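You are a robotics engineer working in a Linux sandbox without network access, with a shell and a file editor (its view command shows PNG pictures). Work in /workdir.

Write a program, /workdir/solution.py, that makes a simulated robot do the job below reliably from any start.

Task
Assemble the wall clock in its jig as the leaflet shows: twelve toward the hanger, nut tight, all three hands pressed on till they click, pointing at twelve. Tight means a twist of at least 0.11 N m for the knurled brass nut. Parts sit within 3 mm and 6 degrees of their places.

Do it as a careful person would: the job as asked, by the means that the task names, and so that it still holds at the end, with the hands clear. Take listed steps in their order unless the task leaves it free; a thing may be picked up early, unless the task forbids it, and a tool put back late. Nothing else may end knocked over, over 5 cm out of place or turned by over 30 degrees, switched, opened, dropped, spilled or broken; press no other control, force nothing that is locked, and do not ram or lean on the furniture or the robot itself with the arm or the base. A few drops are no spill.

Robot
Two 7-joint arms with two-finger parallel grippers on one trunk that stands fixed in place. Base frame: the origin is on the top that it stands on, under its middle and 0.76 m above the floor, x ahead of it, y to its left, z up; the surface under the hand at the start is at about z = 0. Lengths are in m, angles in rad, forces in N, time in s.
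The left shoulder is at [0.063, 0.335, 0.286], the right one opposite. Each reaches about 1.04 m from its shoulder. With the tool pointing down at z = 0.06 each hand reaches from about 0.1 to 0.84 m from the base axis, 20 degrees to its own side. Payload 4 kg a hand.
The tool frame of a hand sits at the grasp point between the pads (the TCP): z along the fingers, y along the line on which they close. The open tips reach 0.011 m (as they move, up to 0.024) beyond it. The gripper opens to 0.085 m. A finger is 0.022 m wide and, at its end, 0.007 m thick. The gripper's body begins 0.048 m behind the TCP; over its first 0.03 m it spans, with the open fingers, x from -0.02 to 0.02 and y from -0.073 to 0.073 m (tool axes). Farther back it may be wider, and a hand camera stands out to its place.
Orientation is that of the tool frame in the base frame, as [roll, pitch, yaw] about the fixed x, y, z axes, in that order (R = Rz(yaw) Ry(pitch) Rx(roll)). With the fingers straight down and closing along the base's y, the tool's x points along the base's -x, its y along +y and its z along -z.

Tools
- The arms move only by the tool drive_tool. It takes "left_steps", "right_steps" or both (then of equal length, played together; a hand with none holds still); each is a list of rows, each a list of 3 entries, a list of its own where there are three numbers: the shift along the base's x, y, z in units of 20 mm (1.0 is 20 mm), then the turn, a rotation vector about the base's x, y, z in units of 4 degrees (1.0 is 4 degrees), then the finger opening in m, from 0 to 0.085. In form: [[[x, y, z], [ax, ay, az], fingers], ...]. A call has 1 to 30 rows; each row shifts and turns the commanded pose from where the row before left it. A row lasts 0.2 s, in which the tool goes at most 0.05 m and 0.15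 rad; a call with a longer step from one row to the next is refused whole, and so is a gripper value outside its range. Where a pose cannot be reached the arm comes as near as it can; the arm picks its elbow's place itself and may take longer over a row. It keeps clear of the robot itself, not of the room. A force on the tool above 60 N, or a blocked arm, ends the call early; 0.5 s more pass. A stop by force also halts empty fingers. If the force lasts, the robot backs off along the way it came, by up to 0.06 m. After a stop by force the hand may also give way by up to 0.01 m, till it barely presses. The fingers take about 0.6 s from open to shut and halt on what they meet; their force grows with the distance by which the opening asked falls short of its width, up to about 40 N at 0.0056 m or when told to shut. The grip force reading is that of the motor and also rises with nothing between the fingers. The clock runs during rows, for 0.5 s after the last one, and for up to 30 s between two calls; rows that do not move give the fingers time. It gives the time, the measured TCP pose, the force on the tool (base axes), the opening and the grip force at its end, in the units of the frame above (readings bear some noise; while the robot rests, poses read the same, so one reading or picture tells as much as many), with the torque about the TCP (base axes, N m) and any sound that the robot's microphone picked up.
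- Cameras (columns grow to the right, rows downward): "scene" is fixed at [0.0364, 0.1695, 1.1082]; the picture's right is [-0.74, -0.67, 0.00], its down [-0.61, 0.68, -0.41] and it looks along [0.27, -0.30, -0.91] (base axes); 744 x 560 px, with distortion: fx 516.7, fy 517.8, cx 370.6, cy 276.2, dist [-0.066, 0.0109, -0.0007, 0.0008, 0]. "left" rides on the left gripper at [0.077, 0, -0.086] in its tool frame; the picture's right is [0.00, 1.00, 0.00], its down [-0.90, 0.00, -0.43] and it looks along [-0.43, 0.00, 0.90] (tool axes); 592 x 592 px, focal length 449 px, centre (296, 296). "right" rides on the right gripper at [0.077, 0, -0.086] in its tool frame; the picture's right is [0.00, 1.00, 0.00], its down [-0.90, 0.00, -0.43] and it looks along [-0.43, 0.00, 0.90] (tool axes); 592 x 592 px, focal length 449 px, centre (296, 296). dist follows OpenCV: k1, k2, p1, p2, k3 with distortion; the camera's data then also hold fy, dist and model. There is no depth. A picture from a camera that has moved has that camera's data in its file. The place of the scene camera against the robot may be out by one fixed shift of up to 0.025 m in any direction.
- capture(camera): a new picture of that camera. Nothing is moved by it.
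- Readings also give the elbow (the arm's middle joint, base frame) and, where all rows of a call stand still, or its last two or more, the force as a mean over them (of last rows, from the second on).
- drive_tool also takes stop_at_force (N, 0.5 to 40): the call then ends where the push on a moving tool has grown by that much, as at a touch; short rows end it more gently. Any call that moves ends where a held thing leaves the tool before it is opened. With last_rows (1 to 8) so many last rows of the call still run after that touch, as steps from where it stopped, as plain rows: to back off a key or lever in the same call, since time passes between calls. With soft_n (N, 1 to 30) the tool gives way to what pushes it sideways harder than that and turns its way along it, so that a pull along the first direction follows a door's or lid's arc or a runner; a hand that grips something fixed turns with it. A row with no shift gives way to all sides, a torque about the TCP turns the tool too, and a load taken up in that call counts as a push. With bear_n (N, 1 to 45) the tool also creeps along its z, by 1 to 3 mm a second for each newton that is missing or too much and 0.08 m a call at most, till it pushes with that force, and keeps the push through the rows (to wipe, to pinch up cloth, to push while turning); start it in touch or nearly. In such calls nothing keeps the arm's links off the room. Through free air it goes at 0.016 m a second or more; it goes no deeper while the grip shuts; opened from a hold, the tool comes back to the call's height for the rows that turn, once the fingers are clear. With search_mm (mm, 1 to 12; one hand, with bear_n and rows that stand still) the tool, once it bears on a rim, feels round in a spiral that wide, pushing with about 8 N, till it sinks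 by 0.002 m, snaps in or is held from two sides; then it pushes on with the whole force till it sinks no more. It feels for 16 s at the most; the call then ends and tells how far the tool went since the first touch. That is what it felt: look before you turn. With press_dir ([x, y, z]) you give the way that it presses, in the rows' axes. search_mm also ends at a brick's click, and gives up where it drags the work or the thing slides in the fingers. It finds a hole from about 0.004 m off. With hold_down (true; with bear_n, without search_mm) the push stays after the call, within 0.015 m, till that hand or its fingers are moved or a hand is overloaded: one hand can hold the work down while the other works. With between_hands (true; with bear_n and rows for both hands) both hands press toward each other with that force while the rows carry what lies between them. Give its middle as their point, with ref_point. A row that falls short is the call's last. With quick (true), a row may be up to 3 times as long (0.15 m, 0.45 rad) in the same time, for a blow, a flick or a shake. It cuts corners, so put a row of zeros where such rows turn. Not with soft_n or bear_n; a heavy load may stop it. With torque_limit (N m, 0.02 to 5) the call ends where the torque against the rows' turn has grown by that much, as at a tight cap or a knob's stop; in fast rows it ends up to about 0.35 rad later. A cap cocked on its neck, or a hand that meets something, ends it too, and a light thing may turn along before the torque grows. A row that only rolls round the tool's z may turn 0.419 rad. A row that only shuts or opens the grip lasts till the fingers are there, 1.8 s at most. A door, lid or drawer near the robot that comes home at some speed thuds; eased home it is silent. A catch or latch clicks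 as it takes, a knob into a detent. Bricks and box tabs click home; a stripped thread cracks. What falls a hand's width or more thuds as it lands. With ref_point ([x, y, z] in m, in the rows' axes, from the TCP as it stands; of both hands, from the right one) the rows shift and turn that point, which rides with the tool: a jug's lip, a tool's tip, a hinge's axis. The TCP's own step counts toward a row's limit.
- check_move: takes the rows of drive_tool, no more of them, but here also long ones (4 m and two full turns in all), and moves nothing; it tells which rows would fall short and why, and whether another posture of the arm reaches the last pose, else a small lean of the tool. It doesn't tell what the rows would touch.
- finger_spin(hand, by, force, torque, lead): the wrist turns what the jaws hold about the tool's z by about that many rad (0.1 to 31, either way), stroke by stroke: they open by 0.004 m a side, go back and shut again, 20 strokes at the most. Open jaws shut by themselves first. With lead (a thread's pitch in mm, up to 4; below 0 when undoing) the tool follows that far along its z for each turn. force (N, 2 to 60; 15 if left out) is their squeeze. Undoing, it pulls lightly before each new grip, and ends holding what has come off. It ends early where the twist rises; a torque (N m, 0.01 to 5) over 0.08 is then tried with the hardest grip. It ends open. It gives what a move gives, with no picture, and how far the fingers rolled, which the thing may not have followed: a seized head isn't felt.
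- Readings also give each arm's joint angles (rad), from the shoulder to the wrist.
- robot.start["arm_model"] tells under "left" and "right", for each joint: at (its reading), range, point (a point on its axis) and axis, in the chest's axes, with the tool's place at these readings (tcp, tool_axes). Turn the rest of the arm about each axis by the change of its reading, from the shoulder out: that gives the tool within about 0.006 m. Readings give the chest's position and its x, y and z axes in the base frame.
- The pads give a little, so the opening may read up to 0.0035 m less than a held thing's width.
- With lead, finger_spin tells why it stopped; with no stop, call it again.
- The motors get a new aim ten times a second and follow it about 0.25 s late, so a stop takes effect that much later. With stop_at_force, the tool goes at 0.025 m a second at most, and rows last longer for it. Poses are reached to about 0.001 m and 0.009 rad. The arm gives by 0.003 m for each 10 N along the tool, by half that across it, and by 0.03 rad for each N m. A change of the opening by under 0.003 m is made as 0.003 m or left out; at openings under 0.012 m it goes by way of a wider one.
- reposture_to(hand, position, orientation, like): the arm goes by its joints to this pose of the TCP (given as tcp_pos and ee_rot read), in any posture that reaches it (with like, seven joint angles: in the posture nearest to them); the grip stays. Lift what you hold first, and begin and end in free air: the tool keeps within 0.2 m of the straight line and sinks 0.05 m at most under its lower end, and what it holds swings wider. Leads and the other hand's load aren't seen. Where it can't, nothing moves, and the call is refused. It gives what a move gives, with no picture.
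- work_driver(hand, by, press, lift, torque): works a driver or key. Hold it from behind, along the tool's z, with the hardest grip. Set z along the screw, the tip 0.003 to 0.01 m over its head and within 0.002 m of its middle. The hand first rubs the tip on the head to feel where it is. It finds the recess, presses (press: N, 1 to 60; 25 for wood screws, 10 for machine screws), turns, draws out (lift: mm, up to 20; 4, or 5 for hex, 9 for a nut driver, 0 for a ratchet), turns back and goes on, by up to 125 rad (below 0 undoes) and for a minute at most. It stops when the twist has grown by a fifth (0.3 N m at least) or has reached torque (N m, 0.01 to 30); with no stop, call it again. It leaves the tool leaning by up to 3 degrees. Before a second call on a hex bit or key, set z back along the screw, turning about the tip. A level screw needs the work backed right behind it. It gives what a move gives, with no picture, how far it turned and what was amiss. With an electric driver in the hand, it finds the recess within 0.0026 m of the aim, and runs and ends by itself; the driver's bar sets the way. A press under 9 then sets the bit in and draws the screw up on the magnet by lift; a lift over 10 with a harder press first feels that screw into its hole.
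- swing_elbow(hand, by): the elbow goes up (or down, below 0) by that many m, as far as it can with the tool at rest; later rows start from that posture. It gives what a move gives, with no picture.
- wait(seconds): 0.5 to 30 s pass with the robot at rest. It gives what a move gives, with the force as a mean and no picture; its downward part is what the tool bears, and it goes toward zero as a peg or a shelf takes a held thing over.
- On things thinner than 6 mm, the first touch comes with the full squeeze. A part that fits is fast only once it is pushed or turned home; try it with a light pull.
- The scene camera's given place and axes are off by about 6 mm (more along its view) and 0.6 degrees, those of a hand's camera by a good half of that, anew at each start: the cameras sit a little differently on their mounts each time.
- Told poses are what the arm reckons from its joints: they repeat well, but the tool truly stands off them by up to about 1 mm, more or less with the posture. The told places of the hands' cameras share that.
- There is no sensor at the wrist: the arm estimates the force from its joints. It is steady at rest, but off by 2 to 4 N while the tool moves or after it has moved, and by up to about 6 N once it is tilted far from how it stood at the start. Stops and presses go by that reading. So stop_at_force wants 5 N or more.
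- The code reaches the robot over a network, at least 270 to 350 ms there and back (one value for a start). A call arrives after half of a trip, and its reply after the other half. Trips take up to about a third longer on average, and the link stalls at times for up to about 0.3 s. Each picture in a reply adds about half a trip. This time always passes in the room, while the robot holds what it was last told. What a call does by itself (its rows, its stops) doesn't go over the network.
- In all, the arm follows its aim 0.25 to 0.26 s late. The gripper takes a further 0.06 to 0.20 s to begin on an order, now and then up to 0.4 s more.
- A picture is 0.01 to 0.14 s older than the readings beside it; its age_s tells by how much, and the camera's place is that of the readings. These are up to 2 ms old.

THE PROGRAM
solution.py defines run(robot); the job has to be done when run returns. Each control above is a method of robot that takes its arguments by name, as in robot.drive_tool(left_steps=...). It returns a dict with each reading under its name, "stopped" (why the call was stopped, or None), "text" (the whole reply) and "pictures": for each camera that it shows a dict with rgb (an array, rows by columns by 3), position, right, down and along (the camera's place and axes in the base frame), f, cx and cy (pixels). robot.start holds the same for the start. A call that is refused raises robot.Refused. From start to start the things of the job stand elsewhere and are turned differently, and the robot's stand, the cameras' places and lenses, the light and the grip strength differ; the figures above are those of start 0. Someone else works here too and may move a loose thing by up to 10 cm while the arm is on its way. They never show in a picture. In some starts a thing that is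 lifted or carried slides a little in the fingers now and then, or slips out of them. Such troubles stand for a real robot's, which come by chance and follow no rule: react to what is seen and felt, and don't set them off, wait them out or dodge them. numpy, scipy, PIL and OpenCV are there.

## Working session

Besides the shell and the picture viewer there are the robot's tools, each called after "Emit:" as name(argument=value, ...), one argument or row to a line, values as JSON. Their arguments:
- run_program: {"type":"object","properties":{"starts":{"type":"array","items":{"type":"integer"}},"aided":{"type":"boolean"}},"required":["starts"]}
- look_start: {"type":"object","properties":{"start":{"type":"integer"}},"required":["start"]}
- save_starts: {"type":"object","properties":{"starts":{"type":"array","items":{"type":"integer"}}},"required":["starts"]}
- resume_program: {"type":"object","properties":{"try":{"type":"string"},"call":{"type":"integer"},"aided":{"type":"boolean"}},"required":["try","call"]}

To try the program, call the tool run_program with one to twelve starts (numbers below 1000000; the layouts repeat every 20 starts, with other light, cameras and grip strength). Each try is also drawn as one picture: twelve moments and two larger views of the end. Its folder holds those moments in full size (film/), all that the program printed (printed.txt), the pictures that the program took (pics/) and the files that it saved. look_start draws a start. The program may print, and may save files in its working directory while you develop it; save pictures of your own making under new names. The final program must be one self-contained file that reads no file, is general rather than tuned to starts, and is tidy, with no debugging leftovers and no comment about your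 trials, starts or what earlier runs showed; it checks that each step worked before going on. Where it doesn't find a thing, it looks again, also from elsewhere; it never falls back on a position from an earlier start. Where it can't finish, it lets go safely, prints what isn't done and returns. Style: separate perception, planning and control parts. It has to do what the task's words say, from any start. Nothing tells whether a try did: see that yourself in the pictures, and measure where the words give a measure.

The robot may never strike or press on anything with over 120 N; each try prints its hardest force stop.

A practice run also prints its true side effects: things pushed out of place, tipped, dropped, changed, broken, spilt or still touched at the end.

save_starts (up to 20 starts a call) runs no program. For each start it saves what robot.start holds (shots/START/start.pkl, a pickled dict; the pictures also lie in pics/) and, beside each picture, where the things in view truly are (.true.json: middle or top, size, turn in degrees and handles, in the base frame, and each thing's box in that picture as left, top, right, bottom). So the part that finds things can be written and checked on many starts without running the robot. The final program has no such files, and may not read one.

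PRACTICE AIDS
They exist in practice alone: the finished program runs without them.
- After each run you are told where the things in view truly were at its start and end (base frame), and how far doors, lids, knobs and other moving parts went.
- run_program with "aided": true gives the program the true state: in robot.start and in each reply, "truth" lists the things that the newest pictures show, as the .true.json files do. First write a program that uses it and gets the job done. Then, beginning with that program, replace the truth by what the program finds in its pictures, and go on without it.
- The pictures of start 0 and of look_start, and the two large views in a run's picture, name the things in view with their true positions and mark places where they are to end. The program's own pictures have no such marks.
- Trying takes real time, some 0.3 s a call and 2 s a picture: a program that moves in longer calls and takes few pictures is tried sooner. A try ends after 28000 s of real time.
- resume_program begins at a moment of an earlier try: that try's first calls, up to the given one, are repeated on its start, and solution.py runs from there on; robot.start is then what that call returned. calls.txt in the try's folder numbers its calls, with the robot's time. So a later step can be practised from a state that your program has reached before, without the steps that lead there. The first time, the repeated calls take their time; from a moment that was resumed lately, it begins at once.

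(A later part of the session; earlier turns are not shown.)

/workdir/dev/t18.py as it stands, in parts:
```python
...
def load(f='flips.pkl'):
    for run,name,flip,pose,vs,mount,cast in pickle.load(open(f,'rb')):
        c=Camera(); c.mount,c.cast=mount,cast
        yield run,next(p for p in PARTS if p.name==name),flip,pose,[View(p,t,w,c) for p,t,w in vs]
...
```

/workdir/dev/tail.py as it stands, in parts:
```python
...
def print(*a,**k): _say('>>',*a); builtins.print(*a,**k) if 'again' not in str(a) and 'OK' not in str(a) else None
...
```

```bash
cd /workdir; cat src/f_job.py
```

```text
# ======================================================================================
# The job: looking, handling, and the leaflet's steps with their checks
# ======================================================================================

SEEN = 0.27                 # the match from which a thing counts as seen
BORNE_OUT = 0.2             # the same, where touch has told already where it is
NUT_TORQUE = 0.21           # N m; more than is asked, as the wrist's reading of it is rough
AIM_OFFSETS = [(0, 0), (0, 0), (0.7, 0), (-0.7, 0), (0, 0.7), (0, -0.7), (1.5, 0), (-1.5, 0),
               (0.8, 1.2), (-0.8, -1.2), (-0.8, 1.2), (0.8, -1.2), (2.4, 0), (-2.4, 0)]


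class Lookout:
    """Takes the camera to where things are, and keeps the scene up to date."""

    def __init__(self, arm):
        self.arm = arm
        self.camera = Camera()
        self.scene = None
        self.shapes = {part: part.shape for part in PARTS}
        self.views = []         # those in which a part was last found

    def look(self):
        return self.arm.photograph(self.camera, self.scene and self.scene.poses.get(DIAL))

    def travel(self, goal, opening):
        """Move the empty hand, well clear of everything."""
        points = np.r_[gripper_points(self.arm.opening), gripper_points(opening)]
        route = plan_route(self.arm.aim, goal, points, self.scene.relief(), 16)
        if route[0][2, 3] > self.arm.aim[2, 3] + 3:
            self.arm.follow(route[:1], 30)
        self.arm.opening = opening
        self.arm.follow(route, 36)

    def look_at(self, target, height, bearing=0.0, slant=14.0):
        goal = viewpoint(self.camera, np.array(target), height, bearing * DEGREE, slant * DEGREE)
        goal = self.scene.intrusion(goal) @ goal
        rise = self.scene.relief().overlap(apply(goal, gripper_points(FULL_OPENING)), 16) + 12
        self.travel(drawn_within_reach(shift(z=max(rise, 0)) @ goal), FULL_OPENING)
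        return self.look()

    def survey(self):
        """Find the jig and the parts, and calibrate the camera and the tool's height on the way."""
        self.scene = scene = Scene(self.find_jig())
        scene.poses = {part: scene.board @ shift(*part.peg) for part in PARTS}
        self.touch_board()
        views = self.calibrate()
        self.arm.ease()
        self.measure_movement()
        dial = scan(DIAL.shape, views[0], scene.poses[DIAL][:3, 3], 20, [np.eye(4)], 0.8, 1)[0]
        dial = fit(DIAL.shape, dial, views, (2, 2, 2, 1, 1), 1.5).pose
        mark = twelve_mark_shape()
        twelve = fit(mark, turned_to_match(mark, dial, views[:2]), views, (0.01, 0.01, 0.01, 0.01, 5))
        if twelve.score < SEEN:
            raise Trouble("the dial's twelve was not found")
        scene.poses[DIAL] = twelve.pose
        self.shapes[DIAL] = printed_dial(views[0], twelve.pose)
        self.camera.cast = colour_cast(views[0], twelve.pose)
        views = [views[0], self.look_at(apply(scene.board, (0, -190, 10)), 260)]
        scene.board = level(fit(board_shape(), scene.movement, views, (0.3, 0.3, 0.1, 0.01, 2), 6).pose)
        scene.poses.update({part: scene.board @ shift(*part.peg) for part in PARTS if part is not DIAL})

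    def find_jig(self):
        for x, y in [(0, 0), (0, -150), (0, 150), (90, 0), (-70, 0)]:
            if x or y:
                self.arm.follow([shift(x, y) @ self.arm.HOME], 36)
            view = self.look()
            movement = locate_movement(view, (view.pose[0, 3] + 100, view.pose[1, 3], BOARD_TOP))
            if movement.score > 0.4:
                return shift(z=BOARD_TOP - movement.pose[2, 3]) @ level(movement.pose)
        raise Trouble("the movement was not found")

    def follow_jig(self):
        """Look whether the board has been moved, with all that is on it; returns whether it has."""
        scene, seat = self.scene, self.scene.seat(DIAL)[:3, 3]
        views = [self.look_at(seat, 330)]
        found = recognise(DIAL, views, seat, 110, False)
        if found.score < SEEN or tilt(found.pose) > 4 * DEGREE or abs(found.pose[2, 3] - seat[2]) > 4:
            found = locate_movement(views[0], scene.movement[:3, 3])    # as the dial is not on the shaft
        if found.score < SEEN or np.linalg.norm(found.pose[:2, 3] - seat[:2]) < 3:
            return False
        views.append(self.look_at(apply(scene.board, (0, -190, 10)), 330))
        moved = shift(*found.pose[:2, 3] - seat[:2]) @ scene.board
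        board = best_of([fit(board_shape(), moved @ turn(z=angle * DEGREE), views, (0.5, 0.5, 0.1, 0.01, 2), 6)
                         for angle in range(-30, 31, 2)])
        if board.score < max(match(board_shape(), scene.board, views, 2), BORNE_OUT):
            return False
        scene.move_all(shift(z=BOARD_TOP - board.pose[2, 3]) @ level(board.pose) @ inverse(level(scene.board)))
        self.measure_shaft()
        return True

    def touch_board(self):
        """Feel the board's top beside the jig with the shut fingers, as the datum for all heights."""
        touch = tool_pose(apply(self.scene.board, (10, -80, finger_reach(0))), 0)
        self.travel(shift(z=30) @ touch, 0)
        for start, stride in [(10, 3), (4, 1)]:
            self.arm.follow([shift(z=start) @ touch], 10)
            short = self.arm.feel(shift(z=-12) @ touch, 5, stride)
            if short < 1:
                raise Trouble("the board is not where it was seen")
            self.arm.set_datum(12 - short)
        self.arm.follow([shift(z=30) @ touch], 10)

    def calibrate(self):
        """Look at the dial from several sides till the views agree; returns them."""
        for _ in range(3):
            dial = next(self.candidates(DIAL, self.scene.poses[DIAL][:3, 3], 0.4), None)
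            if dial is None:
                raise Trouble("the dial was not found")
            face = shift(*dial.pose[:3, 3]) @ shift(z=5)
            self.scene.poses[DIAL] = level(dial.pose)
            views = [self.look_at(face[:3, 3], *stance) for stance in
                     [(230, 10, 11), (165, 15, 4), (165, 0, 24), (165, 60, 22), (165, 110, 8), (230, 130, 20)]]
            face, disagreement = calibrate(self.camera, views, face)
            if disagreement < 0.2:
                self.scene.poses[DIAL] = face @ shift(z=-5)
                return views
            self.camera.mount = CAMERA_MOUNT
        raise Trouble("the camera could not be calibrated")

    def measure_movement(self):
        """Place the shaft and the hanger exactly; their known height settles the camera's."""
        scene, shape = self.scene, movement_shape(body=False)
        target = apply(scene.movement, (8, 0, 25))
        views = [self.look_at(target, 140, *stance) for stance in [(90, 27), (45, 0), (0, 27)]]
        guesses = [shift(*guess[:2, 3], BOARD_TOP + z) @ turn(z=heading(scene.movement))
                   for guess in scan(movement_shape(body=True), views[1], scene.movement[:3, 3], 20,
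                                     [turn(z=heading(scene.movement))], 0.8, 1) for z in range(-12, 13, 3)]
        found = best_of([fit(shape, guess, views, (5, 5, 3, 0.01, 3)) for guess in guesses])
        if found.score < SEEN:
            raise Trouble("the shaft was not found")
        correction = shift(z=BOARD_TOP - found.pose[2, 3])
        self.camera.mount = inverse(correction) @ self.camera.mount
        scene.poses[DIAL] = correction @ scene.poses[DIAL]
        scene.board = scene.movement = correction @ level(found.pose)

    def measure_shaft(self):
        """Look at the shaft from two sides and place it anew: the movement has some play in the jig."""
        scene, above = self.scene, self.scene.stack_height()
        views = [self.look_at(apply(scene.movement, (0, 0, 35)), 125, bearing, 30) for bearing in (90, 0)]
        if above < HOUR.seat + HOUR.height + 1:
            shape = shaft_shape(above)
            found = best_of([fit(shape, scene.movement @ shift(x, y), views, (1.5, 1.5, 0.3, 0.01, 0.01), 0.8)
                             for x, y in itertools.product((-1.6, -0.8, 0, 0.8, 1.6), repeat=2)])
            if found.score > BORNE_OUT:
                scene.movement = shift(*(found.pose - scene.movement)[:2, 3]) @ scene.movement
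        if scene.mounted(DIAL):
            dial, shape = scene.poses[DIAL], self.shapes[DIAL]
            found = best_of([fit(shape, dial @ turn(z=a * DEGREE), views, (1, 1, 1, 2, 3)) for a in (0, -4, 4, -8, 8)])
            if found.score < SEEN + 0.1:
                found = best_of([found, fit(shape, turned_to_match(shape, dial, views), views, (1, 1, 1, 2, 3))])
            if found.score > SEEN:
                scene.poses[DIAL] = found.pose
        return views

    def identify(self, part, views, centre, radius, thorough):
        found = recognise(part, views, np.array(centre), radius, thorough)
        if self.shapes[part] is part.shape:
            return found
        shape = self.shapes[part]
        return fit(shape, turned_to_match(shape, found.pose, views), views, (3, 3, 3, 3, 3))

    def confirm(self, part, pose, views):
        """The best fit of a part about where it is believed to be."""
        guesses = [pose @ shift(*s) for s in [(0, 0, 0), (0, 0, 2.5), (0, 0, -2.5), (2, 0, 0), (-2, 0, 0)]]
        if part is NUT:
            guesses += [pose @ shift(z=z) for z in (-5, 5)]
        if part.kind == "hand":
            guesses += [pose @ turn(0, 6 * DEGREE, a * DEGREE) for a in range(-15, 16, 5)]
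        play = (2, 2, 0.7, 2, 6) if len(views) == 1 else (2, 2, 2, 4, 6)
        return best_of([fit(self.shapes[part], guess, views, play, 2.5) for guess in guesses])

    def rested(self, part, found):
        """A sighting of a loose part, set onto what is under it; one that is far off that is less likely."""
        if self.scene.on_shaft(found.pose):
            return found
        sinkage = self.scene.relief(without=part).sinkage(part, found.pose)
        return Sighting(shift(z=sinkage * (abs(sinkage) < 3)) @ found.pose, found.score * (1 if abs(sinkage) < 5 else 0.7))

    def inspect(self, part, place):
        """Look closely at a place from three sides; gives the part's likeliest pose there, and the views."""
        height = 260 if part is DIAL else 170
        views = [self.look_at(place, height, *stance) for stance in [(150, 24), (60, 24), (0, 9)]]
        return self.rested(part, self.identify(part, views, place, 45 if part.kind == "hand" else 20, True)), views

    def candidates(self, part, near, least):
        """Sightings that may be the part, from round a place and then from further and further off."""
        scene = self.scene
        spots = apply(scene.board, [(x, y, 10) for x in (0, -120, 100) for y in range(-300, 301, 150)])
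        spots = sorted(spots, key=lambda spot: np.linalg.norm(spot - near))
        for bearing, spot in [(0, near), (90, near), (170, near), *itertools.product([0], spots)]:
            self.arm.ease()
            view = self.look_at((*spot[:2], BOARD_TOP + 10), 330 if part is DIAL else 260, bearing)
            sightings = [self.identify(part, [view], centre, radius, False)
                         for centre, radius in search_areas(scene, part, spot, bearing * DEGREE)]
            sightings.sort(key=lambda sighting: -sighting.score)
            yield from (sighting for sighting in sightings[:2] if sighting.score > least)

    def search(self, part):
        """Look for a lost part; gives it, and the views that show it."""
        tried, findings = [], []
        for candidate in self.candidates(part, self.scene.last_seen[part], BORNE_OUT):
            place = part.middle(candidate.pose)
            if all(np.linalg.norm((place - other)[:2]) > 15 for other in tried):
                tried.append(place)
                findings.append(self.inspect(part, place))
                if findings[-1][0].score > SEEN or len(tried) == 10:
                    break
        found, views = max(findings, key=lambda finding: finding[0].score, default=(best_of([]), []))
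        if found.score < BORNE_OUT:
            raise Trouble(f"the {part.name} was not found")
        return found, views

    def find(self, part):
        """Bring a part's pose in the scene up to date."""
        scene = self.scene
        if part in scene.poses:
            pose = scene.poses[part]
            if scene.mounted(part):
                views, least = self.measure_shaft(), BORNE_OUT
            else:
                views, least = [self.look_at(part.middle(pose), 230 if part is DIAL else 150)], SEEN + 0.1
            found = self.confirm(part, pose, views)
            if found.score > least:
                found = self.rested(part, found) if part in scene.last_seen else found
                scene.poses[part], self.views = found.pose, views
                return
            if self.follow_jig():
                self.find(part)
                return
            scene.lose(part, part.middle(pose))
        found, self.views = self.search(part)
        scene.poses[part] = found.pose

    def still_there(self, part):
        """Refine the pose of the part just found with one more view; returns whether that bears it out.

        Where the part has been found again just where it was missed, it is the view that is poor.
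        """
        scene = self.scene
        pose, view = scene.poses[part], self.look()
        found = self.confirm(part, pose, [*self.views, view])
        least = 0.1 if scene.mounted(part) else BORNE_OUT
        if np.linalg.norm((found.pose - pose)[:3, 3]) < 3 and match(self.shapes[part], found.pose, [view]) > least:
            scene.poses[part] = found.pose
        elif np.linalg.norm(part.middle(pose) - scene.last_seen.get(part, np.inf)) > 2:
            scene.lose(part, part.middle(pose))
        return part in scene.poses

    def check_held(self, part, held):
        """Where a held part is in the tool's frame now: it may have slid in the fingers."""
        view, shape = self.look(), self.shapes[part]
        found = fit(shape, view.tool @ held, [view], (1.0, 1.0, 0.4, 2.5, 4), 1.5)
        slides = [nudged(held, np.r_[x, 0, 0, 0, pitch * DEGREE, 0])
                  for x in (-7, -3.5, 0, 3.5, 7) for pitch in (-16, 0, 16)]
        if part is DIAL:
            tips = shift(z=finger_reach(part.width))
            slides += [tips @ turn(x=roll * DEGREE) @ inverse(tips) @ held for roll in (-16, -8, 8, 16)]
        slid = best_of([fit(shape, view.tool @ slide, [view], (3, 1.0, 1.5, 8, 4)) for slide in slides])
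        if slid.score > 1.5 * found.score + 0.03:
            found = slid
        return inverse(view.tool) @ found.pose if found.score > BORNE_OUT else held


@dataclass
class Load:
    """What is in the fingers."""
    part: Part
    held: np.ndarray        # its pose in the tool's frame
    width: float

    def points(self):
        """Points on it and on the gripper, in the tool's frame."""
        skin = self.part.shape.skin[::11 if self.part is DIAL else 3]
        return np.r_[gripper_points(self.width), apply(self.held, skin)]
< truncated lines 275-281 >
...    self.arm = WorkingArm(robot)
        self.helper = HelpingArm(robot)
        self.eyes = Lookout(self.arm)
        self.load = None
        self.failed_grasps = []
        self.fastened = set()   # the nut once it is tight, and the hands that have clicked
        self.done = []

    @property
    def scene(self):
        return self.eyes.scene

    def assemble(self):
        self.helper.stow()
        self.arm.go_home()
        self.eyes.survey()
        for part in PARTS:
            self.fit_part(part)
            self.done.append(part)

    def fit_part(self, part):
        """Look where the part is and take the next step from there, till it is seen to be fitted."""
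        upset = False
        for _ in range(30):
            try:
                if upset:
                    self.recover()
                    self.eyes.follow_jig()
                upset = False
                self.arm.ease()
                self.eyes.find(part)
                self.listen(part)
                step = self.next_step(part)
                if step is None:
                    return
                step(part)
            except Setback as setback:
                print(f"{part.name}: {setback}; trying again")
                upset = True
        raise Trouble(f"the {part.name} could not be fitted")

    def listen(self, part):
        """A hand is fast from when it clicks till it pops loose; returns whether the part is fast."""
        sounds, self.arm.sounds = self.arm.sounds, []
        if sounds and part.kind == "hand":
            (self.fastened.discard if sounds[-1] == "pop" else self.fastened.add)(part)
        return part in self.fastened

    def next_step(self, part):
        """What is to be done next with a part, or None. What is fast is never lifted, as the clock would come too."""
        scene, fastened = self.scene, part in self.fastened
        needs_fastening = part is NUT or part.kind == "hand"
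        if not scene.mounted(part) or not fastened and scene.rise(part) > (part.slack if needs_fastening else 2.5):
            return self.bring
        seated = scene.rise(part) < 1.5
        if part is NUT and not seated:
            return self.tighten_nut
        if abs(scene.twist(DIAL if part is NUT else part)) > (3.5 if fastened else 2.5) * DEGREE:
            return self.straighten_dial if part is NUT else self.straighten
        if needs_fastening and not (fastened and seated):
            return self.tighten_nut if part is NUT else self.press_hand
        return None

    # ---- Handling

    def holding(self):
        return self.load is not None and self.arm.width > max(self.load.width - 2.5, 1.0)

    def require_hold(self):
        if not self.holding():
            raise Setback("it left the fingers")

    def drag_clear(self, part, tool, way):
        """Press on a part with the shut fingers and slide it along."""
        arm, scene = self.arm, self.scene
        self.eyes.travel(shift(z=20) @ tool, 0)
        arm.feel(shift(z=-4) @ tool, 5)
        scene.lose(part, part.middle(scene.poses[part]) + way)
        arm.wipe(way, 8)
        arm.go_home()
        self.failed_grasps.clear()

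    def take_hold(self, part):
        """Close the fingers on a part, after a last look from just over it."""
        arm, scene = self.arm, self.scene
        pose = scene.poses[part]
        grasp = plan_grasp(scene, part, pose, self.failed_grasps)
        if (grasp is None or len(self.failed_grasps) > 1) and part is not DIAL and not scene.mounted(part):
            drag = plan_drag(scene, part, pose)
            if drag:
                self.drag_clear(part, *drag)
                raise Setback("it had to be drawn into the open")
        if grasp is None:
            scene.lose(part, part.middle(pose))
            raise Setback("it lies where the fingers can't get at it")
        over = grasp.tool @ shift(z=-part.height - 14)
        self.eyes.travel(over, grasp.opening)
        if not arm.at_ease:
            arm.go_home()
            self.eyes.travel(over, grasp.opening)
        if not self.eyes.still_there(part):
            raise Setback("it is no longer where it was")
        self.failed_grasps.append(grasp.tool)
        grasp.tool = shift(*apply(scene.poses[part], grasp.site) - apply(pose, grasp.site)) @ grasp.tool
        arm.follow([grasp.tool @ shift(z=-part.height - 7)], 8)
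        if arm.feel(grasp.tool, 5) > grasp.spare + 1:
            raise Setback("the fingers met something")
        grasp.tool = arm.pose
        if grasp.by_touch:
            arm.feel(shift(z=-3) @ arm.aim, 5, 1.0)
        arm.grip(part.width - 4 if part is GASKET and not grasp.by_faces else 0)
        if not max(grasp.width - 3.5, 0.6) < arm.width < grasp.width + 3.5:
            raise Setback("the fingers missed it")
        self.load = Load(part, gripped(grasp, scene.poses.pop(part)), arm.width)

    def clearance(self):
        """How far the fingers and the held part are above all that is under them."""
        return -self.scene.relief().overlap(apply(self.arm.aim, self.load.points()), 2)

    def lift(self):
        """Draw the held part slowly up off whatever it sits on."""
        self.arm.follow([shift(z=3 - min(self.clearance(), 0)) @ self.arm.aim], 5)
        self.require_hold()

    def carry(self, goal, via=()):
        self.arm.follow(plan_route(self.arm.aim, goal, self.load.points(), self.scene.relief(), 7, via, low=True), 12)
        self.require_hold()

    def review_hold(self):
        """Look at the part in the fingers; returns whether it has slid there.

        One that seems to have slid far is raised to see whether it is caught, and then
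        looked at from a place beside, as what lies under it may mislead.
        """
        arm, load, before = self.arm, self.load, self.load.held
        load.held = self.eyes.check_held(load.part, before)
        if np.linalg.norm((load.held - before)[:3, 3]) > 2.5:
            arm.follow([shift(z=10) @ arm.aim], 5)
            self.require_hold()
            load.held = self.eyes.check_held(load.part, load.held)
            if self.clearance() < 2:
                arm.feel(shift(z=-25) @ arm.aim, 5)
                self.let_go()
                raise Setback("it hung on its peg")
            arm.follow([shift(y=-25) @ arm.aim], 8)
            self.require_hold()
            load.held = self.eyes.check_held(load.part, load.held if load.part is DIAL else before)
        return np.linalg.norm((load.held - before)[:3, 3]) > 1.2

    def bring(self, part):
        """Take a part to the shaft or, where the grip is unfit for that, to the board for a better one."""
        self.fastened.discard(part)
        self.take_hold(part)
        self.lift()
        self.failed_grasps.clear()
        self.review_hold()
        handover = plan_handover(part, self.load.held)
        if handover:
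            self.turn_over(handover)
            self.review_hold()
        if self.thread_on():
            self.release()
        else:
            self.set_down()
            if not self.eyes.follow_jig():
                self.eyes.measure_shaft()

    def thread_on(self):
        """Take the held part down over the shaft, feeling round for it; returns whether it went on."""
        arm, scene, load = self.arm, self.scene, self.load
        hover = shift(z=SHAFT_TOP + 6 - load.part.seat)
        goal = mounting_pose(scene, load.part, load.held)
        if goal is None:
            return False
        self.carry(hover @ goal, lane(scene, load.part, arm.aim[:3, 3]))
        misses = 0
        for _ in range(len(AIM_OFFSETS) + 4):
            if self.review_hold():
                misses = 0
            goal = mounting_pose(scene, load.part, load.held)
            if goal is None or misses == len(AIM_OFFSETS):
                break
            goal = shift(*AIM_OFFSETS[misses]) @ goal
            if np.linalg.norm(step_between(arm.aim, hover @ goal)) > 0.3:
                arm.follow([shift(z=-1.5) @ hover @ goal], 5)
            short = arm.feel(shift(z=0.6) @ goal, 5)
            self.require_hold()
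            if short + 0.6 < load.part.slack:
                return True
            arm.follow([hover @ goal], 6)
            self.require_hold()
            misses += 1
        return False

    def turn_over(self, plan):
        """Pass the held hand's blade to the other arm, which rolls it upright, and take its hub back."""
        arm, helper, load = self.arm, self.helper, self.load
        self.carry(plan.offer)
        roll, beside = plan.rolls[0], plan.helping @ shift(z=-70)
        helper.grip(30)
        helper.take_posture(helper.DRAWN_IN)
        helper.reach(beside, roll)
        try:
            helper.reach(plan.helping, roll)
            helper.grip(0)
            if helper.width < 0.4:
                raise Setback("the other hand missed its blade")
            arm.grip(30)
            arm.follow([arm.aim @ shift(z=-30)], 10)
            helper.roll(plan.rolls[1] - roll)
            roll = plan.rolls[1]
            arm.follow([plan.retake @ shift(z=-30), plan.retake], 10)
            arm.grip(0)
            load.held, load.width = inverse(plan.retake) @ plan.upright, load.part.width
        finally:
            helper.grip(30)
            helper.reach(beside, roll)
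            helper.take_posture(helper.DRAWN_IN)
            helper.stow()
        self.require_hold()

    def set_down(self):
        load = self.load
        goal = plan_set_down(self.scene, load.part, load.held, self.arm.aim, load.width + 8)
        if goal is None:
            raise Setback("there is no room to put it down")
        self.carry(shift(z=12) @ goal)
        self.arm.feel(shift(z=0.5) @ goal, 5)
        self.let_go()

    def let_go(self):
        """Release a part that may come to lie in any way."""
        part = self.load.part
        try:
            self.release()
        finally:
            self.scene.lose(part, part.middle(self.scene.poses[part]))

    def release(self):
        load, self.load = self.load, None
        self.scene.poses[load.part] = self.arm.pose @ load.held
        self.arm.grip(max(load.width + 9, 15))
        self.back_off()

    def back_off(self):
        self.arm.follow([self.arm.aim @ shift(z=-22)], 10)

    def recover(self):
        """After a setback, get the fingers empty and clear, and the arm at ease."""
        arm = self.arm
        if self.holding():
            with suppress(Setback):
                self.lift()
                self.review_hold()
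                self.set_down()
        if self.load is not None:
            if arm.width > arm.opening + 0.8:   # it is still there, though not as it was gripped
                arm.feel(shift(z=-arm.aim[2, 3]) @ arm.aim, 5)
            self.scene.lose(self.load.part, self.load.part.middle(arm.pose @ self.load.held))
            self.load = None
        arm.grip(max(arm.width + 6, arm.opening))
        try:
            self.back_off()
        except Setback:
            arm.go_home()

    # ---- Work on the shaft

    def straighten(self, part):
        """Turn the dial or a hand on the shaft till it points at twelve."""
        angle = -self.scene.twist(part)
        if abs(angle) > 20 * DEGREE and part not in self.fastened and self.scene.stack_height() < part.seat + 9:
            return self.bring(part)
        self.take_hold(part)
        try:
            self.arm.follow(turning_path(self.scene, self.arm.aim, np.clip(angle, -20 * DEGREE, 20 * DEGREE)), 3)
        finally:
            self.release()

    def straighten_dial(self, nut):
        """Ease the nut and turn the dial under it."""
        self.undo_nut(0.25)
        self.eyes.find(DIAL)
        self.straighten(DIAL)

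    def turn_nut(self, angle, torque):
        """Turn the nut from a fresh hold; returns whether it resisted."""
        arm, grip = self.arm, nut_grip(self.scene, angle)
        arm.ease()
        self.eyes.travel(shift(z=30) @ grip, NUT.width + 12)
        if arm.feel(grip, 5) > 4:
            raise Setback("the fingers met something")
        resisted = arm.screw(angle, np.sign(angle) * THREAD_PITCH, torque)
        arm.grip(NUT.width + 12)
        self.back_off()
        return resisted

    def undo_nut(self, turns):
        if all(self.turn_nut(-2 * np.pi * turns, factor * NUT_TORQUE) for factor in (2, 3, 5)):
            raise Trouble("the nut could not be eased")
        self.fastened.discard(NUT)

    def tighten_nut(self, nut):
        """Run the nut down near its seat or, once it is there, screw till it resists three times in a row.

        One that jammed on the way is undone first, and one that doesn't bite is put on anew.
        """
        rise = self.scene.rise(nut)
        if nut in self.fastened:
            self.undo_nut(2)
        to_go, stops = 2 * np.pi * (rise - 0.6 if rise >= 1.5 else max(rise, 0) + 1) / THREAD_PITCH, 0
        while to_go > 0 and stops < 3:
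            angle = 0.6 if stops else np.clip(to_go, 0.6, 4 * np.pi)
            stops = stops + 1 if self.turn_nut(angle, NUT_TORQUE) else 0
            to_go -= min(angle, 0.2) if stops else angle
        self.scene.poses[nut] = self.scene.seat(nut)
        if stops == 3:
            self.fastened.add(nut)
            return
        self.eyes.find(nut)
        if self.scene.rise(nut) > 4.5:
            self.undo_nut(2)
            self.bring(nut)

    def press_hand(self, part):
        """Press on the hub with the fingertips, either side of the shaft, till the hand clicks.

        One that doesn't is put on anew.
        """
        arm, scene = self.arm, self.scene
        top = part.shape.skin[:, 2].max() + (2 if part is SECOND else 0)
        home = tool_pose(apply(scene.seat(part), (0, 0, top + finger_reach(8))), heading(scene.movement))
        self.eyes.travel(shift(z=SHAFT_TOP + 12 - part.seat) @ home, 20)
        arm.grip(0 if part is SECOND else 8)
        arm.feel(home, 5)
        for force in (24, 34):
            arm.feel(shift(z=-force * 0.6) @ home, force, 1.0)
            if self.listen(part):
                break
        arm.grip(13)
        self.back_off()
        if not self.listen(part):
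            self.eyes.find(part)
            self.bring(part)

    def withdraw(self):
        """Leave the hand empty, open and well above the work."""
        if self.scene is not None:
            if self.done != PARTS:
                self.recover()
            self.eyes.travel(tool_pose(apply(self.scene.board, (0, 0, 220)), 0), FULL_OPENING)


def run(robot):
    assembler = Assembler(robot)
    try:
        assembler.assemble()
    except (Trouble, Setback, robot.Refused) as trouble:
        print("Stopped:", trouble)
    try:
        assembler.withdraw()
    except (Setback, robot.Refused) as trouble:
        print("Could not withdraw the hand:", trouble)
    missing = [part.name for part in PARTS if part not in assembler.done]
    print("Not fitted: " + ", ".join(missing) if missing else "The clock is assembled.")
```

```bash
cd /workdir; cat src/e_control.py; cat dev/x_nut.py
```

```text
# ======================================================================================
# Control: the arms
# ======================================================================================

class Setback(Exception):
    """A step went wrong, and the part has to be looked for again."""


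def read_pose(reply, side):
    pose = shift(*1000 * np.array(reply[side + "_tcp_pos"]))
    pose[:3, :3] = Rotation.from_euler("xyz", reply[side + "_ee_rot"]).as_matrix()
    return pose


class Arm:
    """One arm with its gripper."""

    def __init__(self, robot, side):
        self.robot, self.side = robot, side
        self.reply = robot.start
        self.opening = FULL_OPENING
        self.aim = read_pose(self.reply, side)  # the pose last commanded
        self.sounds = []                        # those heard that have not been attended to
        self.settled = False                    # at rest in free air after a move long enough to be followed

    @property
    def pose(self):
        return read_pose(self.reply, self.side)

    @property
    def width(self):
        return 1000 * self.reply[self.side + "_width"]

    def reposture(self, pose, joints):
        """Go to a pose by the joints, in the posture nearest to the given one."""
        angles = Rotation.from_matrix(pose[:3, :3]).as_euler("xyz")
        self.reply = self.robot.reposture_to(hand=self.side, position=(pose[:3, 3] / 1000).tolist(),
                                             orientation=angles.tolist(), like=[float(q) for q in joints])
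        self.aim, self.settled = self.pose, False

    def drive(self, steps, **options):
        """Play steps as rows; returns why the robot stopped early, or None."""
        for first in range(0, len(steps), 30):
            batch = steps[first:first + 30]
            rows = [[(s[:3] / 20).tolist(), (s[3:] / (4 * DEGREE)).tolist(), self.opening / 1000] for s in batch]
            self.reply = self.robot.drive_tool(**{self.side + "_steps": rows}, **options)
            self.sounds += re.findall("snap|click|pop", self.reply.get("heard") or "")
            for step in batch:
                self.aim = nudged(self.aim, step)
            if self.reply["stopped"]:
                return self.reply["stopped"]
        return None

    def steps_through(self, path, stride):
        steps = []
        for start, end in zip([self.aim, *path], path):
            step = step_between(start, end)
            count = int(np.ceil(max(np.linalg.norm(step[:3]) / stride, np.linalg.norm(step[3:]) / 0.14) - 0.01))
            steps += [step / max(count, 1)] * count
        return steps or [np.zeros(6)]

    def follow(self, path, stride):
        """Go through poses in free air, by so many mm a row at most."""
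        steps = self.steps_through(path, stride)
        stopped = self.drive(steps)
        miss = step_between(self.aim, self.pose)
        if stopped or np.linalg.norm(miss[:3]) > 5 or np.linalg.norm(miss[3:]) > 0.05:
            self.aim = self.pose
            raise Setback(stopped or "the arm fell short")
        self.settled = np.linalg.norm(steps[-1][:3]) > 2

    def feel(self, goal, force, stride=3.0):
        """Go straight toward a pose till something is touched; returns how far short of it the tool is."""
        way = unit(goal[:3, 3] - self.aim[:3, 3])
        stopped = self.drive(self.steps_through([goal], stride), stop_at_force=force)
        short = (goal[:3, 3] - self.pose[:3, 3]) @ way
        self.settled = False
        if stopped:
            self.aim = shift(*-short * way) @ goal
        return short

    def grip(self, opening):
        self.opening = float(np.clip(opening, 0, FULL_OPENING))
        self.drive([np.zeros(6)] * 2)
        if 0 < self.opening < 12:
            self.opening = self.width


class WorkingArm(Arm):
    """The left arm. Its poses are reckoned from the hand camera's told place, the steadier reading."""
    HOME = tool_pose((250, 80, 320), 0)
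    HOME_JOINTS = (0.8, 0.2, 0, 1.6, 0, 1.3, 2.3)

    def __init__(self, robot):
        super().__init__(robot, "left")
        self.datum = 0.0        # added to heights so that they agree with the board's top as felt
        self.offsets = []       # from the tool's own reading to the one by the camera

    @property
    def pose(self):
        offset = np.mean(self.offsets, axis=0) if self.offsets else np.zeros(3)
        return shift(*offset) @ shift(z=self.datum) @ super().pose

    @property
    def at_ease(self):
        """Whether the joints are still about as at home, with the elbow up and the wrist not wound round."""
        joints = self.reply["left_joint angles"]
        winding = joints[6] + bearing_and_lean(self.pose)[0] - self.HOME_JOINTS[6]
        return joints[1] > 0 and abs(joints[2]) < 0.7 and abs(winding) < 1.5

    def set_datum(self, change):
        self.datum += change
        self.aim = shift(z=change) @ self.aim

    def photograph(self, camera, dial):
        picture = self.robot.capture(camera="left")["pictures"]["left"]
        told = shift(*1000 * np.array(picture["position"]))
        told[:3, :3] = Rotation.from_matrix(np.c_[picture["right"], picture["down"], picture["along"]]).as_matrix()
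        tool = told @ inverse(CAMERA_MOUNT)
        if self.settled or not self.offsets:
            self.offsets.append(tool[:3, 3] - read_pose(self.reply, "left")[:3, 3])
            gain = 0.3 if len(self.offsets) > 1 else 1.0
            self.aim = nudged(self.aim, gain * step_between(self.aim, shift(z=self.datum) @ tool))
            self.settled = False
        return View(picture, shift(z=self.datum) @ tool, self.width, camera, dial)

    def go_home(self):
        """Go straight up clear of the work, and from there by the joints to the home posture."""
        if self.aim[2, 3] < 230:
            self.drive(self.steps_through([shift(z=230 - self.aim[2, 3]) @ self.aim], 30))
        self.reposture(self.HOME, self.HOME_JOINTS)

    def ease(self):
        if not self.at_ease:
            self.go_home()

    def wipe(self, way, force):
        """Go along a surface, pressing on it."""
        self.drive(self.steps_through([shift(*way) @ self.aim], 3), bear_n=force)
        self.aim, self.settled = self.pose, False

    def screw(self, angle, pitch, torque):
        """Turn what is between the jaws; returns whether the twist rose to the torque."""
        self.reply = self.robot.finger_spin(hand="left", by=angle, lead=pitch, torque=torque)
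        self.aim, self.opening, self.settled = self.pose, self.width, False
        return "twist" in (self.reply["stopped"] or "")


class HelpingArm(Arm):
    """The right arm, which waits out of the way unless a clock hand has to be turned over."""
    DRAWN_IN = np.array([0.1, -0.15, 0, 1.6, 0, 1.95, -0.5])    # joint angles; clear of the furniture
    REACHING = np.array([0.45, 0.3, 0.15, 2.45, -1.55, 0.75, -0.55])

    def __init__(self, robot):
        super().__init__(robot, "right")
        self.stowed_joints = joints = np.array(robot.start["right_joint angles"])
        joints[1:6] = 0.1 * np.sign(joints[1]), joints[0] - 0.12, 1.0, 0.0, 1.55

    def pose_at(self, joints):
        start = self.robot.start
        model = start["arm_model"][self.side]
        pose = shift(*1000 * np.array(model["tcp"]))
        pose[:3, :3] = np.array(model["tool_axes"]).T
        for axis, point, change in reversed(list(zip(model["axis"], model["point"], joints - model["at"]))):
            pivot = shift(*1000 * np.array(point))
            pose = pivot @ turn(*change * np.array(axis)) @ inverse(pivot) @ pose
        chest = shift(*1000 * np.array(start["chest position"]))
        chest[:3, :3] = np.array(start["chest axes"]).T
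        return chest @ pose

    def take_posture(self, joints):
        self.reposture(self.pose_at(joints), joints)

    def reach(self, pose, roll):
        """Go to a pose, rolled about its z. This is by the joints, as rows would swing the elbow outward."""
        self.reposture(pose @ turn(z=roll), self.REACHING - np.r_[np.zeros(6), roll])

    def roll(self, angle):
        if self.drive([np.r_[0, 0, 0, self.aim[:3, 2] * angle / 10]] * 10):
            raise Setback("the other hand was stopped")

    def stow(self):
        self.take_posture(self.stowed_joints)



def _lab(s):
    rng=np.random.default_rng(int(abs(s.arm.robot.start['left_tcp_pos'][0])*1e5)+int(s.arm.robot.start['pictures']['left']['rgb'][:9,:9].sum()))
    s.helper.stow(); s.arm.go_home(); s.eyes.survey()
    def tr():
        s.eyes.look()
        g=lambda n:_TRUTH.get(n,{})
        return 'nut yaw %s z %s dial %s mov %s'%(g('knurled brass nut').get('yaw'),g('knurled brass nut').get('foot_top_z'),g('berry clock dial').get('yaw'),g('clock movement').get('yaw'))
    old=s.turn_nut
    def logged(a,t):
        r=old(a,t); _say('SPIN %.2f %.2f'%(a,t),r,s.arm.last_spin,tr()); return r
    osc=s.arm.screw
    def sc(*a):
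        r=osc(*a); q=s.arm.reply; s.arm.last_spin=(re.findall(r'(?:rolled|strokes): (\S+)',q['text']),q.get('heard')); return r
    s.arm.screw=sc; s.turn_nut=logged
    def push():
        y=rng.choice([-230,-90,100,240]); d=rng.uniform(12,35)
        t=tool_pose(apply(s.scene.board,(-106,y,-16+finger_reach(0))),90*DEGREE)
        s.arm.ease(); s.eyes.travel(shift(z=60)@t,0); s.arm.follow([t],8)
        s.arm.drive(s.arm.steps_through([shift(x=9+d)@t],3)); s.arm.aim=s.arm.pose; s.arm.follow([shift(x=-8)@s.arm.aim],3); s.arm.go_home(); s.eyes.look()
        _say('PUSH',y,d,_TRUTH['clock work board']['centre'],_TRUTH['clock work board']['yaw'])
    if rng.random()<0.55:
        when=rng.integers(4)
        for i,p in enumerate(PARTS[:4]):
            if i==when: push()
            s.fit_part(p); print('OK',p.name)
        for t in (0.3,0.4,0.55,0.75,1.0):
            if not s.turn_nut(0.8,t): break
    else:
        for p in PARTS:
            s.fit_part(p); print('OK',p.name)
            if p in (MINUTE,SECOND):
                s.eyes.find(p); s.take_hold(p)
                _say('TWIST'); s.arm.follow(turning_path(s.scene,s.arm.aim,rng.choice([-9,9])*DEGREE),3); s.release()
                s.fit_part(p); _say('END',_tr(p))
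    s.done=PARTS
Assembler.assemble=_lab
_LIMIT=[1150,900]
_wrap(Lookout,'follow_jig',lambda r,s:_say(' follow_jig',r,_show(s.scene.board)))
```

```bash
cd /workdir; cat dev/t29.py; cat dev/t30.py; python - <<'E'
import pickle
L=pickle.load(open('runs/037_start705/log.pkl','rb'))
print(type(L), len(L))
for i,e in enumerate(L):
    s=str(e)[:60]
    if 'finger_spin' in s:
        print(i, str(e)[:200])
        break
print(L[122].keys() if hasattr(L[122],'keys') else [type(x) for x in L[122]])
E
```

```text
import pickle,glob,numpy as np,re,sys
np.set_printoptions(precision=1,suppress=True,linewidth=250)
for f in sorted(sum([glob.glob('/workdir/runs/%s*/log.pkl'%a) for a in sys.argv[1:]],[])):
    st,L=pickle.load(open(f,'rb')); d=open(f.replace('log.pkl','dbg.txt')).read()
    out=[]
    for n,kw,r in L:
        if n=='finger_spin':
            roll=float(re.search(r'fingers rolled: (\S+)',r['text'])[1]); k=int(re.search(r'strokes: (\S+)',r['text'])[1])
            out.append('%.2f%s/%d z%.1f'%(roll,'T' if r['stopped'] else '',k,r['left_tcp_pos'][2]*1000))
    print(f.split('/')[-2][4:],' | '.join(out),re.findall(r'dial skew (\S+)',d)[:3])
import pickle,glob,numpy as np,re,sys
np.set_printoptions(precision=2,suppress=True,linewidth=250)
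st,L=pickle.load(open('/workdir/runs/%s/log.pkl'%sys.argv[1],'rb'))
for i in range(int(sys.argv[2])-1,int(sys.argv[3])):
    n,kw,r=L[i]
    if n=='capture': continue
    print(i+1,n[:5],{k:v for k,v in kw.items() if 'steps' not in k and k not in('like','position','orientation','hand')},np.round(np.array(r['left_tcp_pos'])*1000,1),np.round(np.degrees(r['left_ee_rot']),1),r['left_force'],round(r['left_width']*1000,1),np.array(r['left_joint angles']),(r['stopped'] or '')[:20],r.get('heard',''))
<class 'tuple'> 2Traceback (most recent call last):
  File "<stdin>", line 9, in <module>
IndexError: tuple index out of range
```

```bash
cd /workdir; python - <<'E'
import pickle,re
st,L=pickle.load(open('runs/037_start705/log.pkl','rb'))
k=0
for i,(n,kw,r) in enumerate(L):
    if n=='finger_spin':
        k+=1
        t=r['text']
        if k in(4,5,7,8,14,15): print(i+1,kw,'\n',t[:1500],'\n----')
E
python dev/t29.py 037
```

```text
153 {'hand': 'left', 'by': -1.5707963267948966, 'lead': np.float64(-1.0), 'torque': 0.42} 
 clock: 445.6
left_tcp_pos: [0.3042, 0.13, 0.0957]
left_ee_rot: [-3.14, 0.002, -1.22]
left_force: [1.1, 1.2, 1.4]
left_mean force: [1.09, 1.18, 1.28]
left_torque: [-0.08, 0.2, 0.04]
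left_width: 0.0309
left_finger_force: 0.0
left_joint angles: [0.654, 0.384, -0.038, 2.229, 0.031, 0.532, 0.504]
left_elbow: [0.1879, 0.2388, 0.6759]
right_tcp_pos: [0.5184, -0.2855, 0.5788]
right_ee_rot: [2.824, 0.398, 2.63]
right_force: [-1.5, -0.6, 0.5]
right_mean force: [-1.68, -0.71, 0.57]
right_torque: [0.01, -0.17, 0.07]
right_width: 0.0853
right_finger_force: 0.0
right_joint angles: [-0.332, 0.099, -0.454, 1.002, 0.003, 1.546, 2.587]
right_elbow: [0.095, -0.3479, 0.7051]
chest position: [0.0001, -0.0, 0.2858]
chest axes: [[1.0, 0.0, 0.0], [0.0, 1.0, 0.0], [0.0, 0.0, 1.0]]
fingers rolled: -1.571
strokes: 2 
----
178 {'hand': 'left', 'by': np.float64(9.951725114349335), 'lead': np.float64(1.0), 'torque': 0.21} 
 clock: 511.3
left_tcp_pos: [0.3041, 0.1304, 0.0957]
left_ee_rot: [-3.14, 0.002, 2.814]
left_force: [0.1, 1.0, 1.5]
left_mean force: [0.0, 0.96, 1.45]
left_torque: [-0.03, 0.12, 0.12]
left_width: 0.0309
left_finger_force: 0.0
left_joint angles: [0.086, 0.52, -0.798, 2.211, 0.63, 0.648, 2.131]
left_elbow: [0.2649, 0.32, 0.653]
right_tcp_pos: [0.5184, -0.2855, 0.5789]
right_ee_rot: [2.824, 0.398, 2.63]
right_force: [-1.6, -0.2, 0.5]
right_mean force: [-1.55, -0.28, 0.53]
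right_torque: [-0.08, -0.16, 0.1]
right_width: 0.0853
right_finger_force: 0.1
right_joint angles: [-0.332, 0.099, -0.454, 1.002, 0.003, 1.546, 2.587]
right_elbow: [0.095, -0.3479, 0.7051]
chest position: [0.0001, -0.0, 0.2858]
chest axes: [[1.0, 0.0, 0.0], [0.0, 1.0, 0.0], [0.0, 0.0, 1.0]]
fingers rolled: 3.107
strokes: 3
stopped: the twist at the wrist rose to the torque asked for 
----
193 {'hand': 'left', 'by': np.float64(9.151725114349336), 'lead': np.float64(1.0), 'torque': 0.21} 
 clock: 586.5
left_tcp_pos: [0.3048, 0.1302, 0.1003]
left_ee_rot: [-3.135, 0.007, -2.873]
left_force: [-0.9, 1.4, 0.7]
left_mean force: [-0.88, 1.36, 0.77]
left_torque: [-0.2, -0.21, 0.08]
left_width: 0.0129
left_finger_force: 0.1
left_joint angles: [0.082, 0.501, -0.798, 2.213, 0.613, 0.648, 1.55]
left_elbow: [0.2582, 0.321, 0.6571]
right_tcp_pos: [0.5184, -0.2855, 0.5789]
right_ee_rot: [2.824, 0.398, 2.63]
right_force: [-1.4, -0.4, 0.4]
right_mean force: [-1.31, -0.31, 0.48]
right_torque: [-0.01, -0.14, 0.1]
right_width: 0.0853
right_finger_force: 0.0
right_joint angles: [-0.332, 0.099, -0.454, 1.002, 0.002, 1.546, 2.587]
right_elbow: [0.095, -0.3479, 0.7051]
chest position: [0.0001, -0.0, 0.2858]
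chest axes: [[1.0, 0.0, 0.0], [0.0, 1.0, 0.0], [0.0, 0.0, 1.0]]
fingers rolled: 9.146
strokes: 4 
----
211 {'hand': 'left', 'by': np.float64(6.283185307179586), 'lead': np.float64(1.0), 'torque': 0.21} 
 clock: 639.2
left_tcp_pos: [0.3031, 0.1297, 0.0959]
left_ee_rot: [-3.133, 0.002, -0.419]
left_force: [0.4, 0.7, 1.3]
left_mean force: [0.36, 0.89, 1.09]
left_torque: [0.01, 0.13, 0.05]
left_width: 0.0309
left_finger_force: 0.0
left_joint angles: [0.885, 0.382, 0.244, 2.236, -0.159, 0.543, -0.103]
left_elbow: [0.1651, 0.2109, 0.6761]
right_tcp_pos: [0.5184, -0.2855, 0.5789]
right_ee_rot: [2.824, 0.398, 2.63]
right_force: [-1.4, -0.4, 0.5]
right_mean force: [-1.4, -0.34, 0.37]
right_torque: [-0.02, -0.14, 0.09]
right_width: 0.0853
right_finger_force: 0.1
right_joint angles: [-0.332, 0.099, -0.454, 1.002, 0.002, 1.546, 2.587]
right_elbow: [0.095, -0.3479, 0.7051]
chest position: [0.0001, -0.0, 0.2858]
chest axes: [[1.0, 0.0, 0.0], [0.0, 1.0, 0.0], [0.0, 0.0, 1.0]]
fingers rolled: 0.367
strokes: 2
stopped: the twist at the wrist rose to the torque asked for 
----
275 {'hand': 'left', 'by': -1.5707963267948966, 'lead': np.float64(-1.0), 'torque': 0.42} 
 clock: 852.8
left_tcp_pos: [0.3039, 0.1296, 0.095]
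left_ee_rot: [3.14, -0.002, -1.224]
left_force: [0.4, 2.4, 1.4]
left_mean force: [0.33, 1.91, 1.54]
left_torque: [-0.07, -0.03, 0.07]
left_width: 0.0313
left_finger_force: 0.0
left_joint angles: [0.641, 0.386, -0.051, 2.229, 0.035, 0.529, 0.504]
left_elbow: [0.1899, 0.2401, 0.676]
right_tcp_pos: [0.5184, -0.2855, 0.5788]
right_ee_rot: [2.824, 0.398, 2.63]
right_force: [-1.2, -1.0, 1.7]
right_mean force: [-1.08, -1.05, 1.61]
right_torque: [0.09, 0.05, 0.14]
right_width: 0.0853
right_finger_force: 0.1
right_joint angles: [-0.33, 0.099, -0.452, 1.002, 0.002, 1.546, 2.587]
right_elbow: [0.095, -0.3479, 0.7051]
chest position: [0.0001, -0.0, 0.2858]
chest axes: [[1.0, 0.0, 0.0], [0.0, 1.0, 0.0], [0.0, 0.0, 1.0]]
fingers rolled: -1.571
strokes: 2 
----
300 {'hand': 'left', 'by': np.float64(6.283185307179586), 'lead': np.float64(1.0), 'torque': 0.21} 
 clock: 934.2
left_tcp_pos: [0.304, 0.1305, 0.0997]
left_ee_rot: [3.133, 0.009, -1.695]
left_force: [-0.7, 1.5, 1.7]
left_mean force: [-0.63, 1.21, 2.74]
left_torque: [-0.12, -0.21, 0.07]
left_width: 0.0048
left_finger_force: 22.2
left_joint angles: [0.295, 0.431, -0.503, 2.201, 0.368, 0.6, 0.625]
left_elbow: [0.2282, 0.286, 0.669]
right_tcp_pos: [0.5184, -0.2855, 0.5789]
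right_ee_rot: [2.824, 0.398, 2.63]
right_force: [-0.5, 0.6, 1.3]
right_mean force: [-0.49, 0.6, 1.47]
right_torque: [-0.11, 0.08, 0.03]
right_width: 0.0853
right_finger_force: 0.1
right_joint angles: [-0.33, 0.099, -0.452, 1.002, 0.002, 1.546, 2.587]
right_elbow: [0.095, -0.3479, 0.7051]
chest position: [0.0001, -0.0, 0.2858]
chest axes: [[1.0, 0.0, 0.0], [0.0, 1.0, 0.0], [0.0, 0.0, 1.0]]
fingers rolled: 4.73
strokes: 3
stopped: the grip shut on nothing 
----
start700  []
start701  ['2.1']
start702  []
start703  []
start704 12.57/5 z96.0 | 12.57/5 z94.3 | 4.33/2 z95.6 | 8.41T/5 z95.0 | 0.04T/2 z96.0 | 0.04T/2 z94.2 ['1.9', '3.0', '1.9']
start705 12.57/5 z95.2 | 12.57/5 z94.3 | 10.77/4 z94.7 | -1.57/2 z95.7 | 3.11T/3 z95.7 | 0.59/2 z92.7 | 9.15/4 z100.3 | 0.37T/2 z95.9 | 0.59/2 z94.5 | 0.85T/2 z95.8 | 0.59/2 z95.2 | 1.73T/2 z99.3 | 4.73T/3 z99.6 | -1.57/2 z95.0 | 4.73T/3 z99.7 | -1.57/2 z95.2 | 4.71T/2 z99.6 | -1.57/2 z95.0 | 6.28/3 z101.0 ['2.0', '-3.2', '-1.7']
start706 12.57/5 z95.3 | 12.57/5 z94.0 | 9.84/4 z94.8 | -1.57/2 z95.5 | 4.61T/3 z94.8 | 0.04T/2 z92.4 | 0.04T/2 z94.5 ['1.9', '-4.1', '-0.1']
start707  []
start709  []
start710  ['2.2']
```

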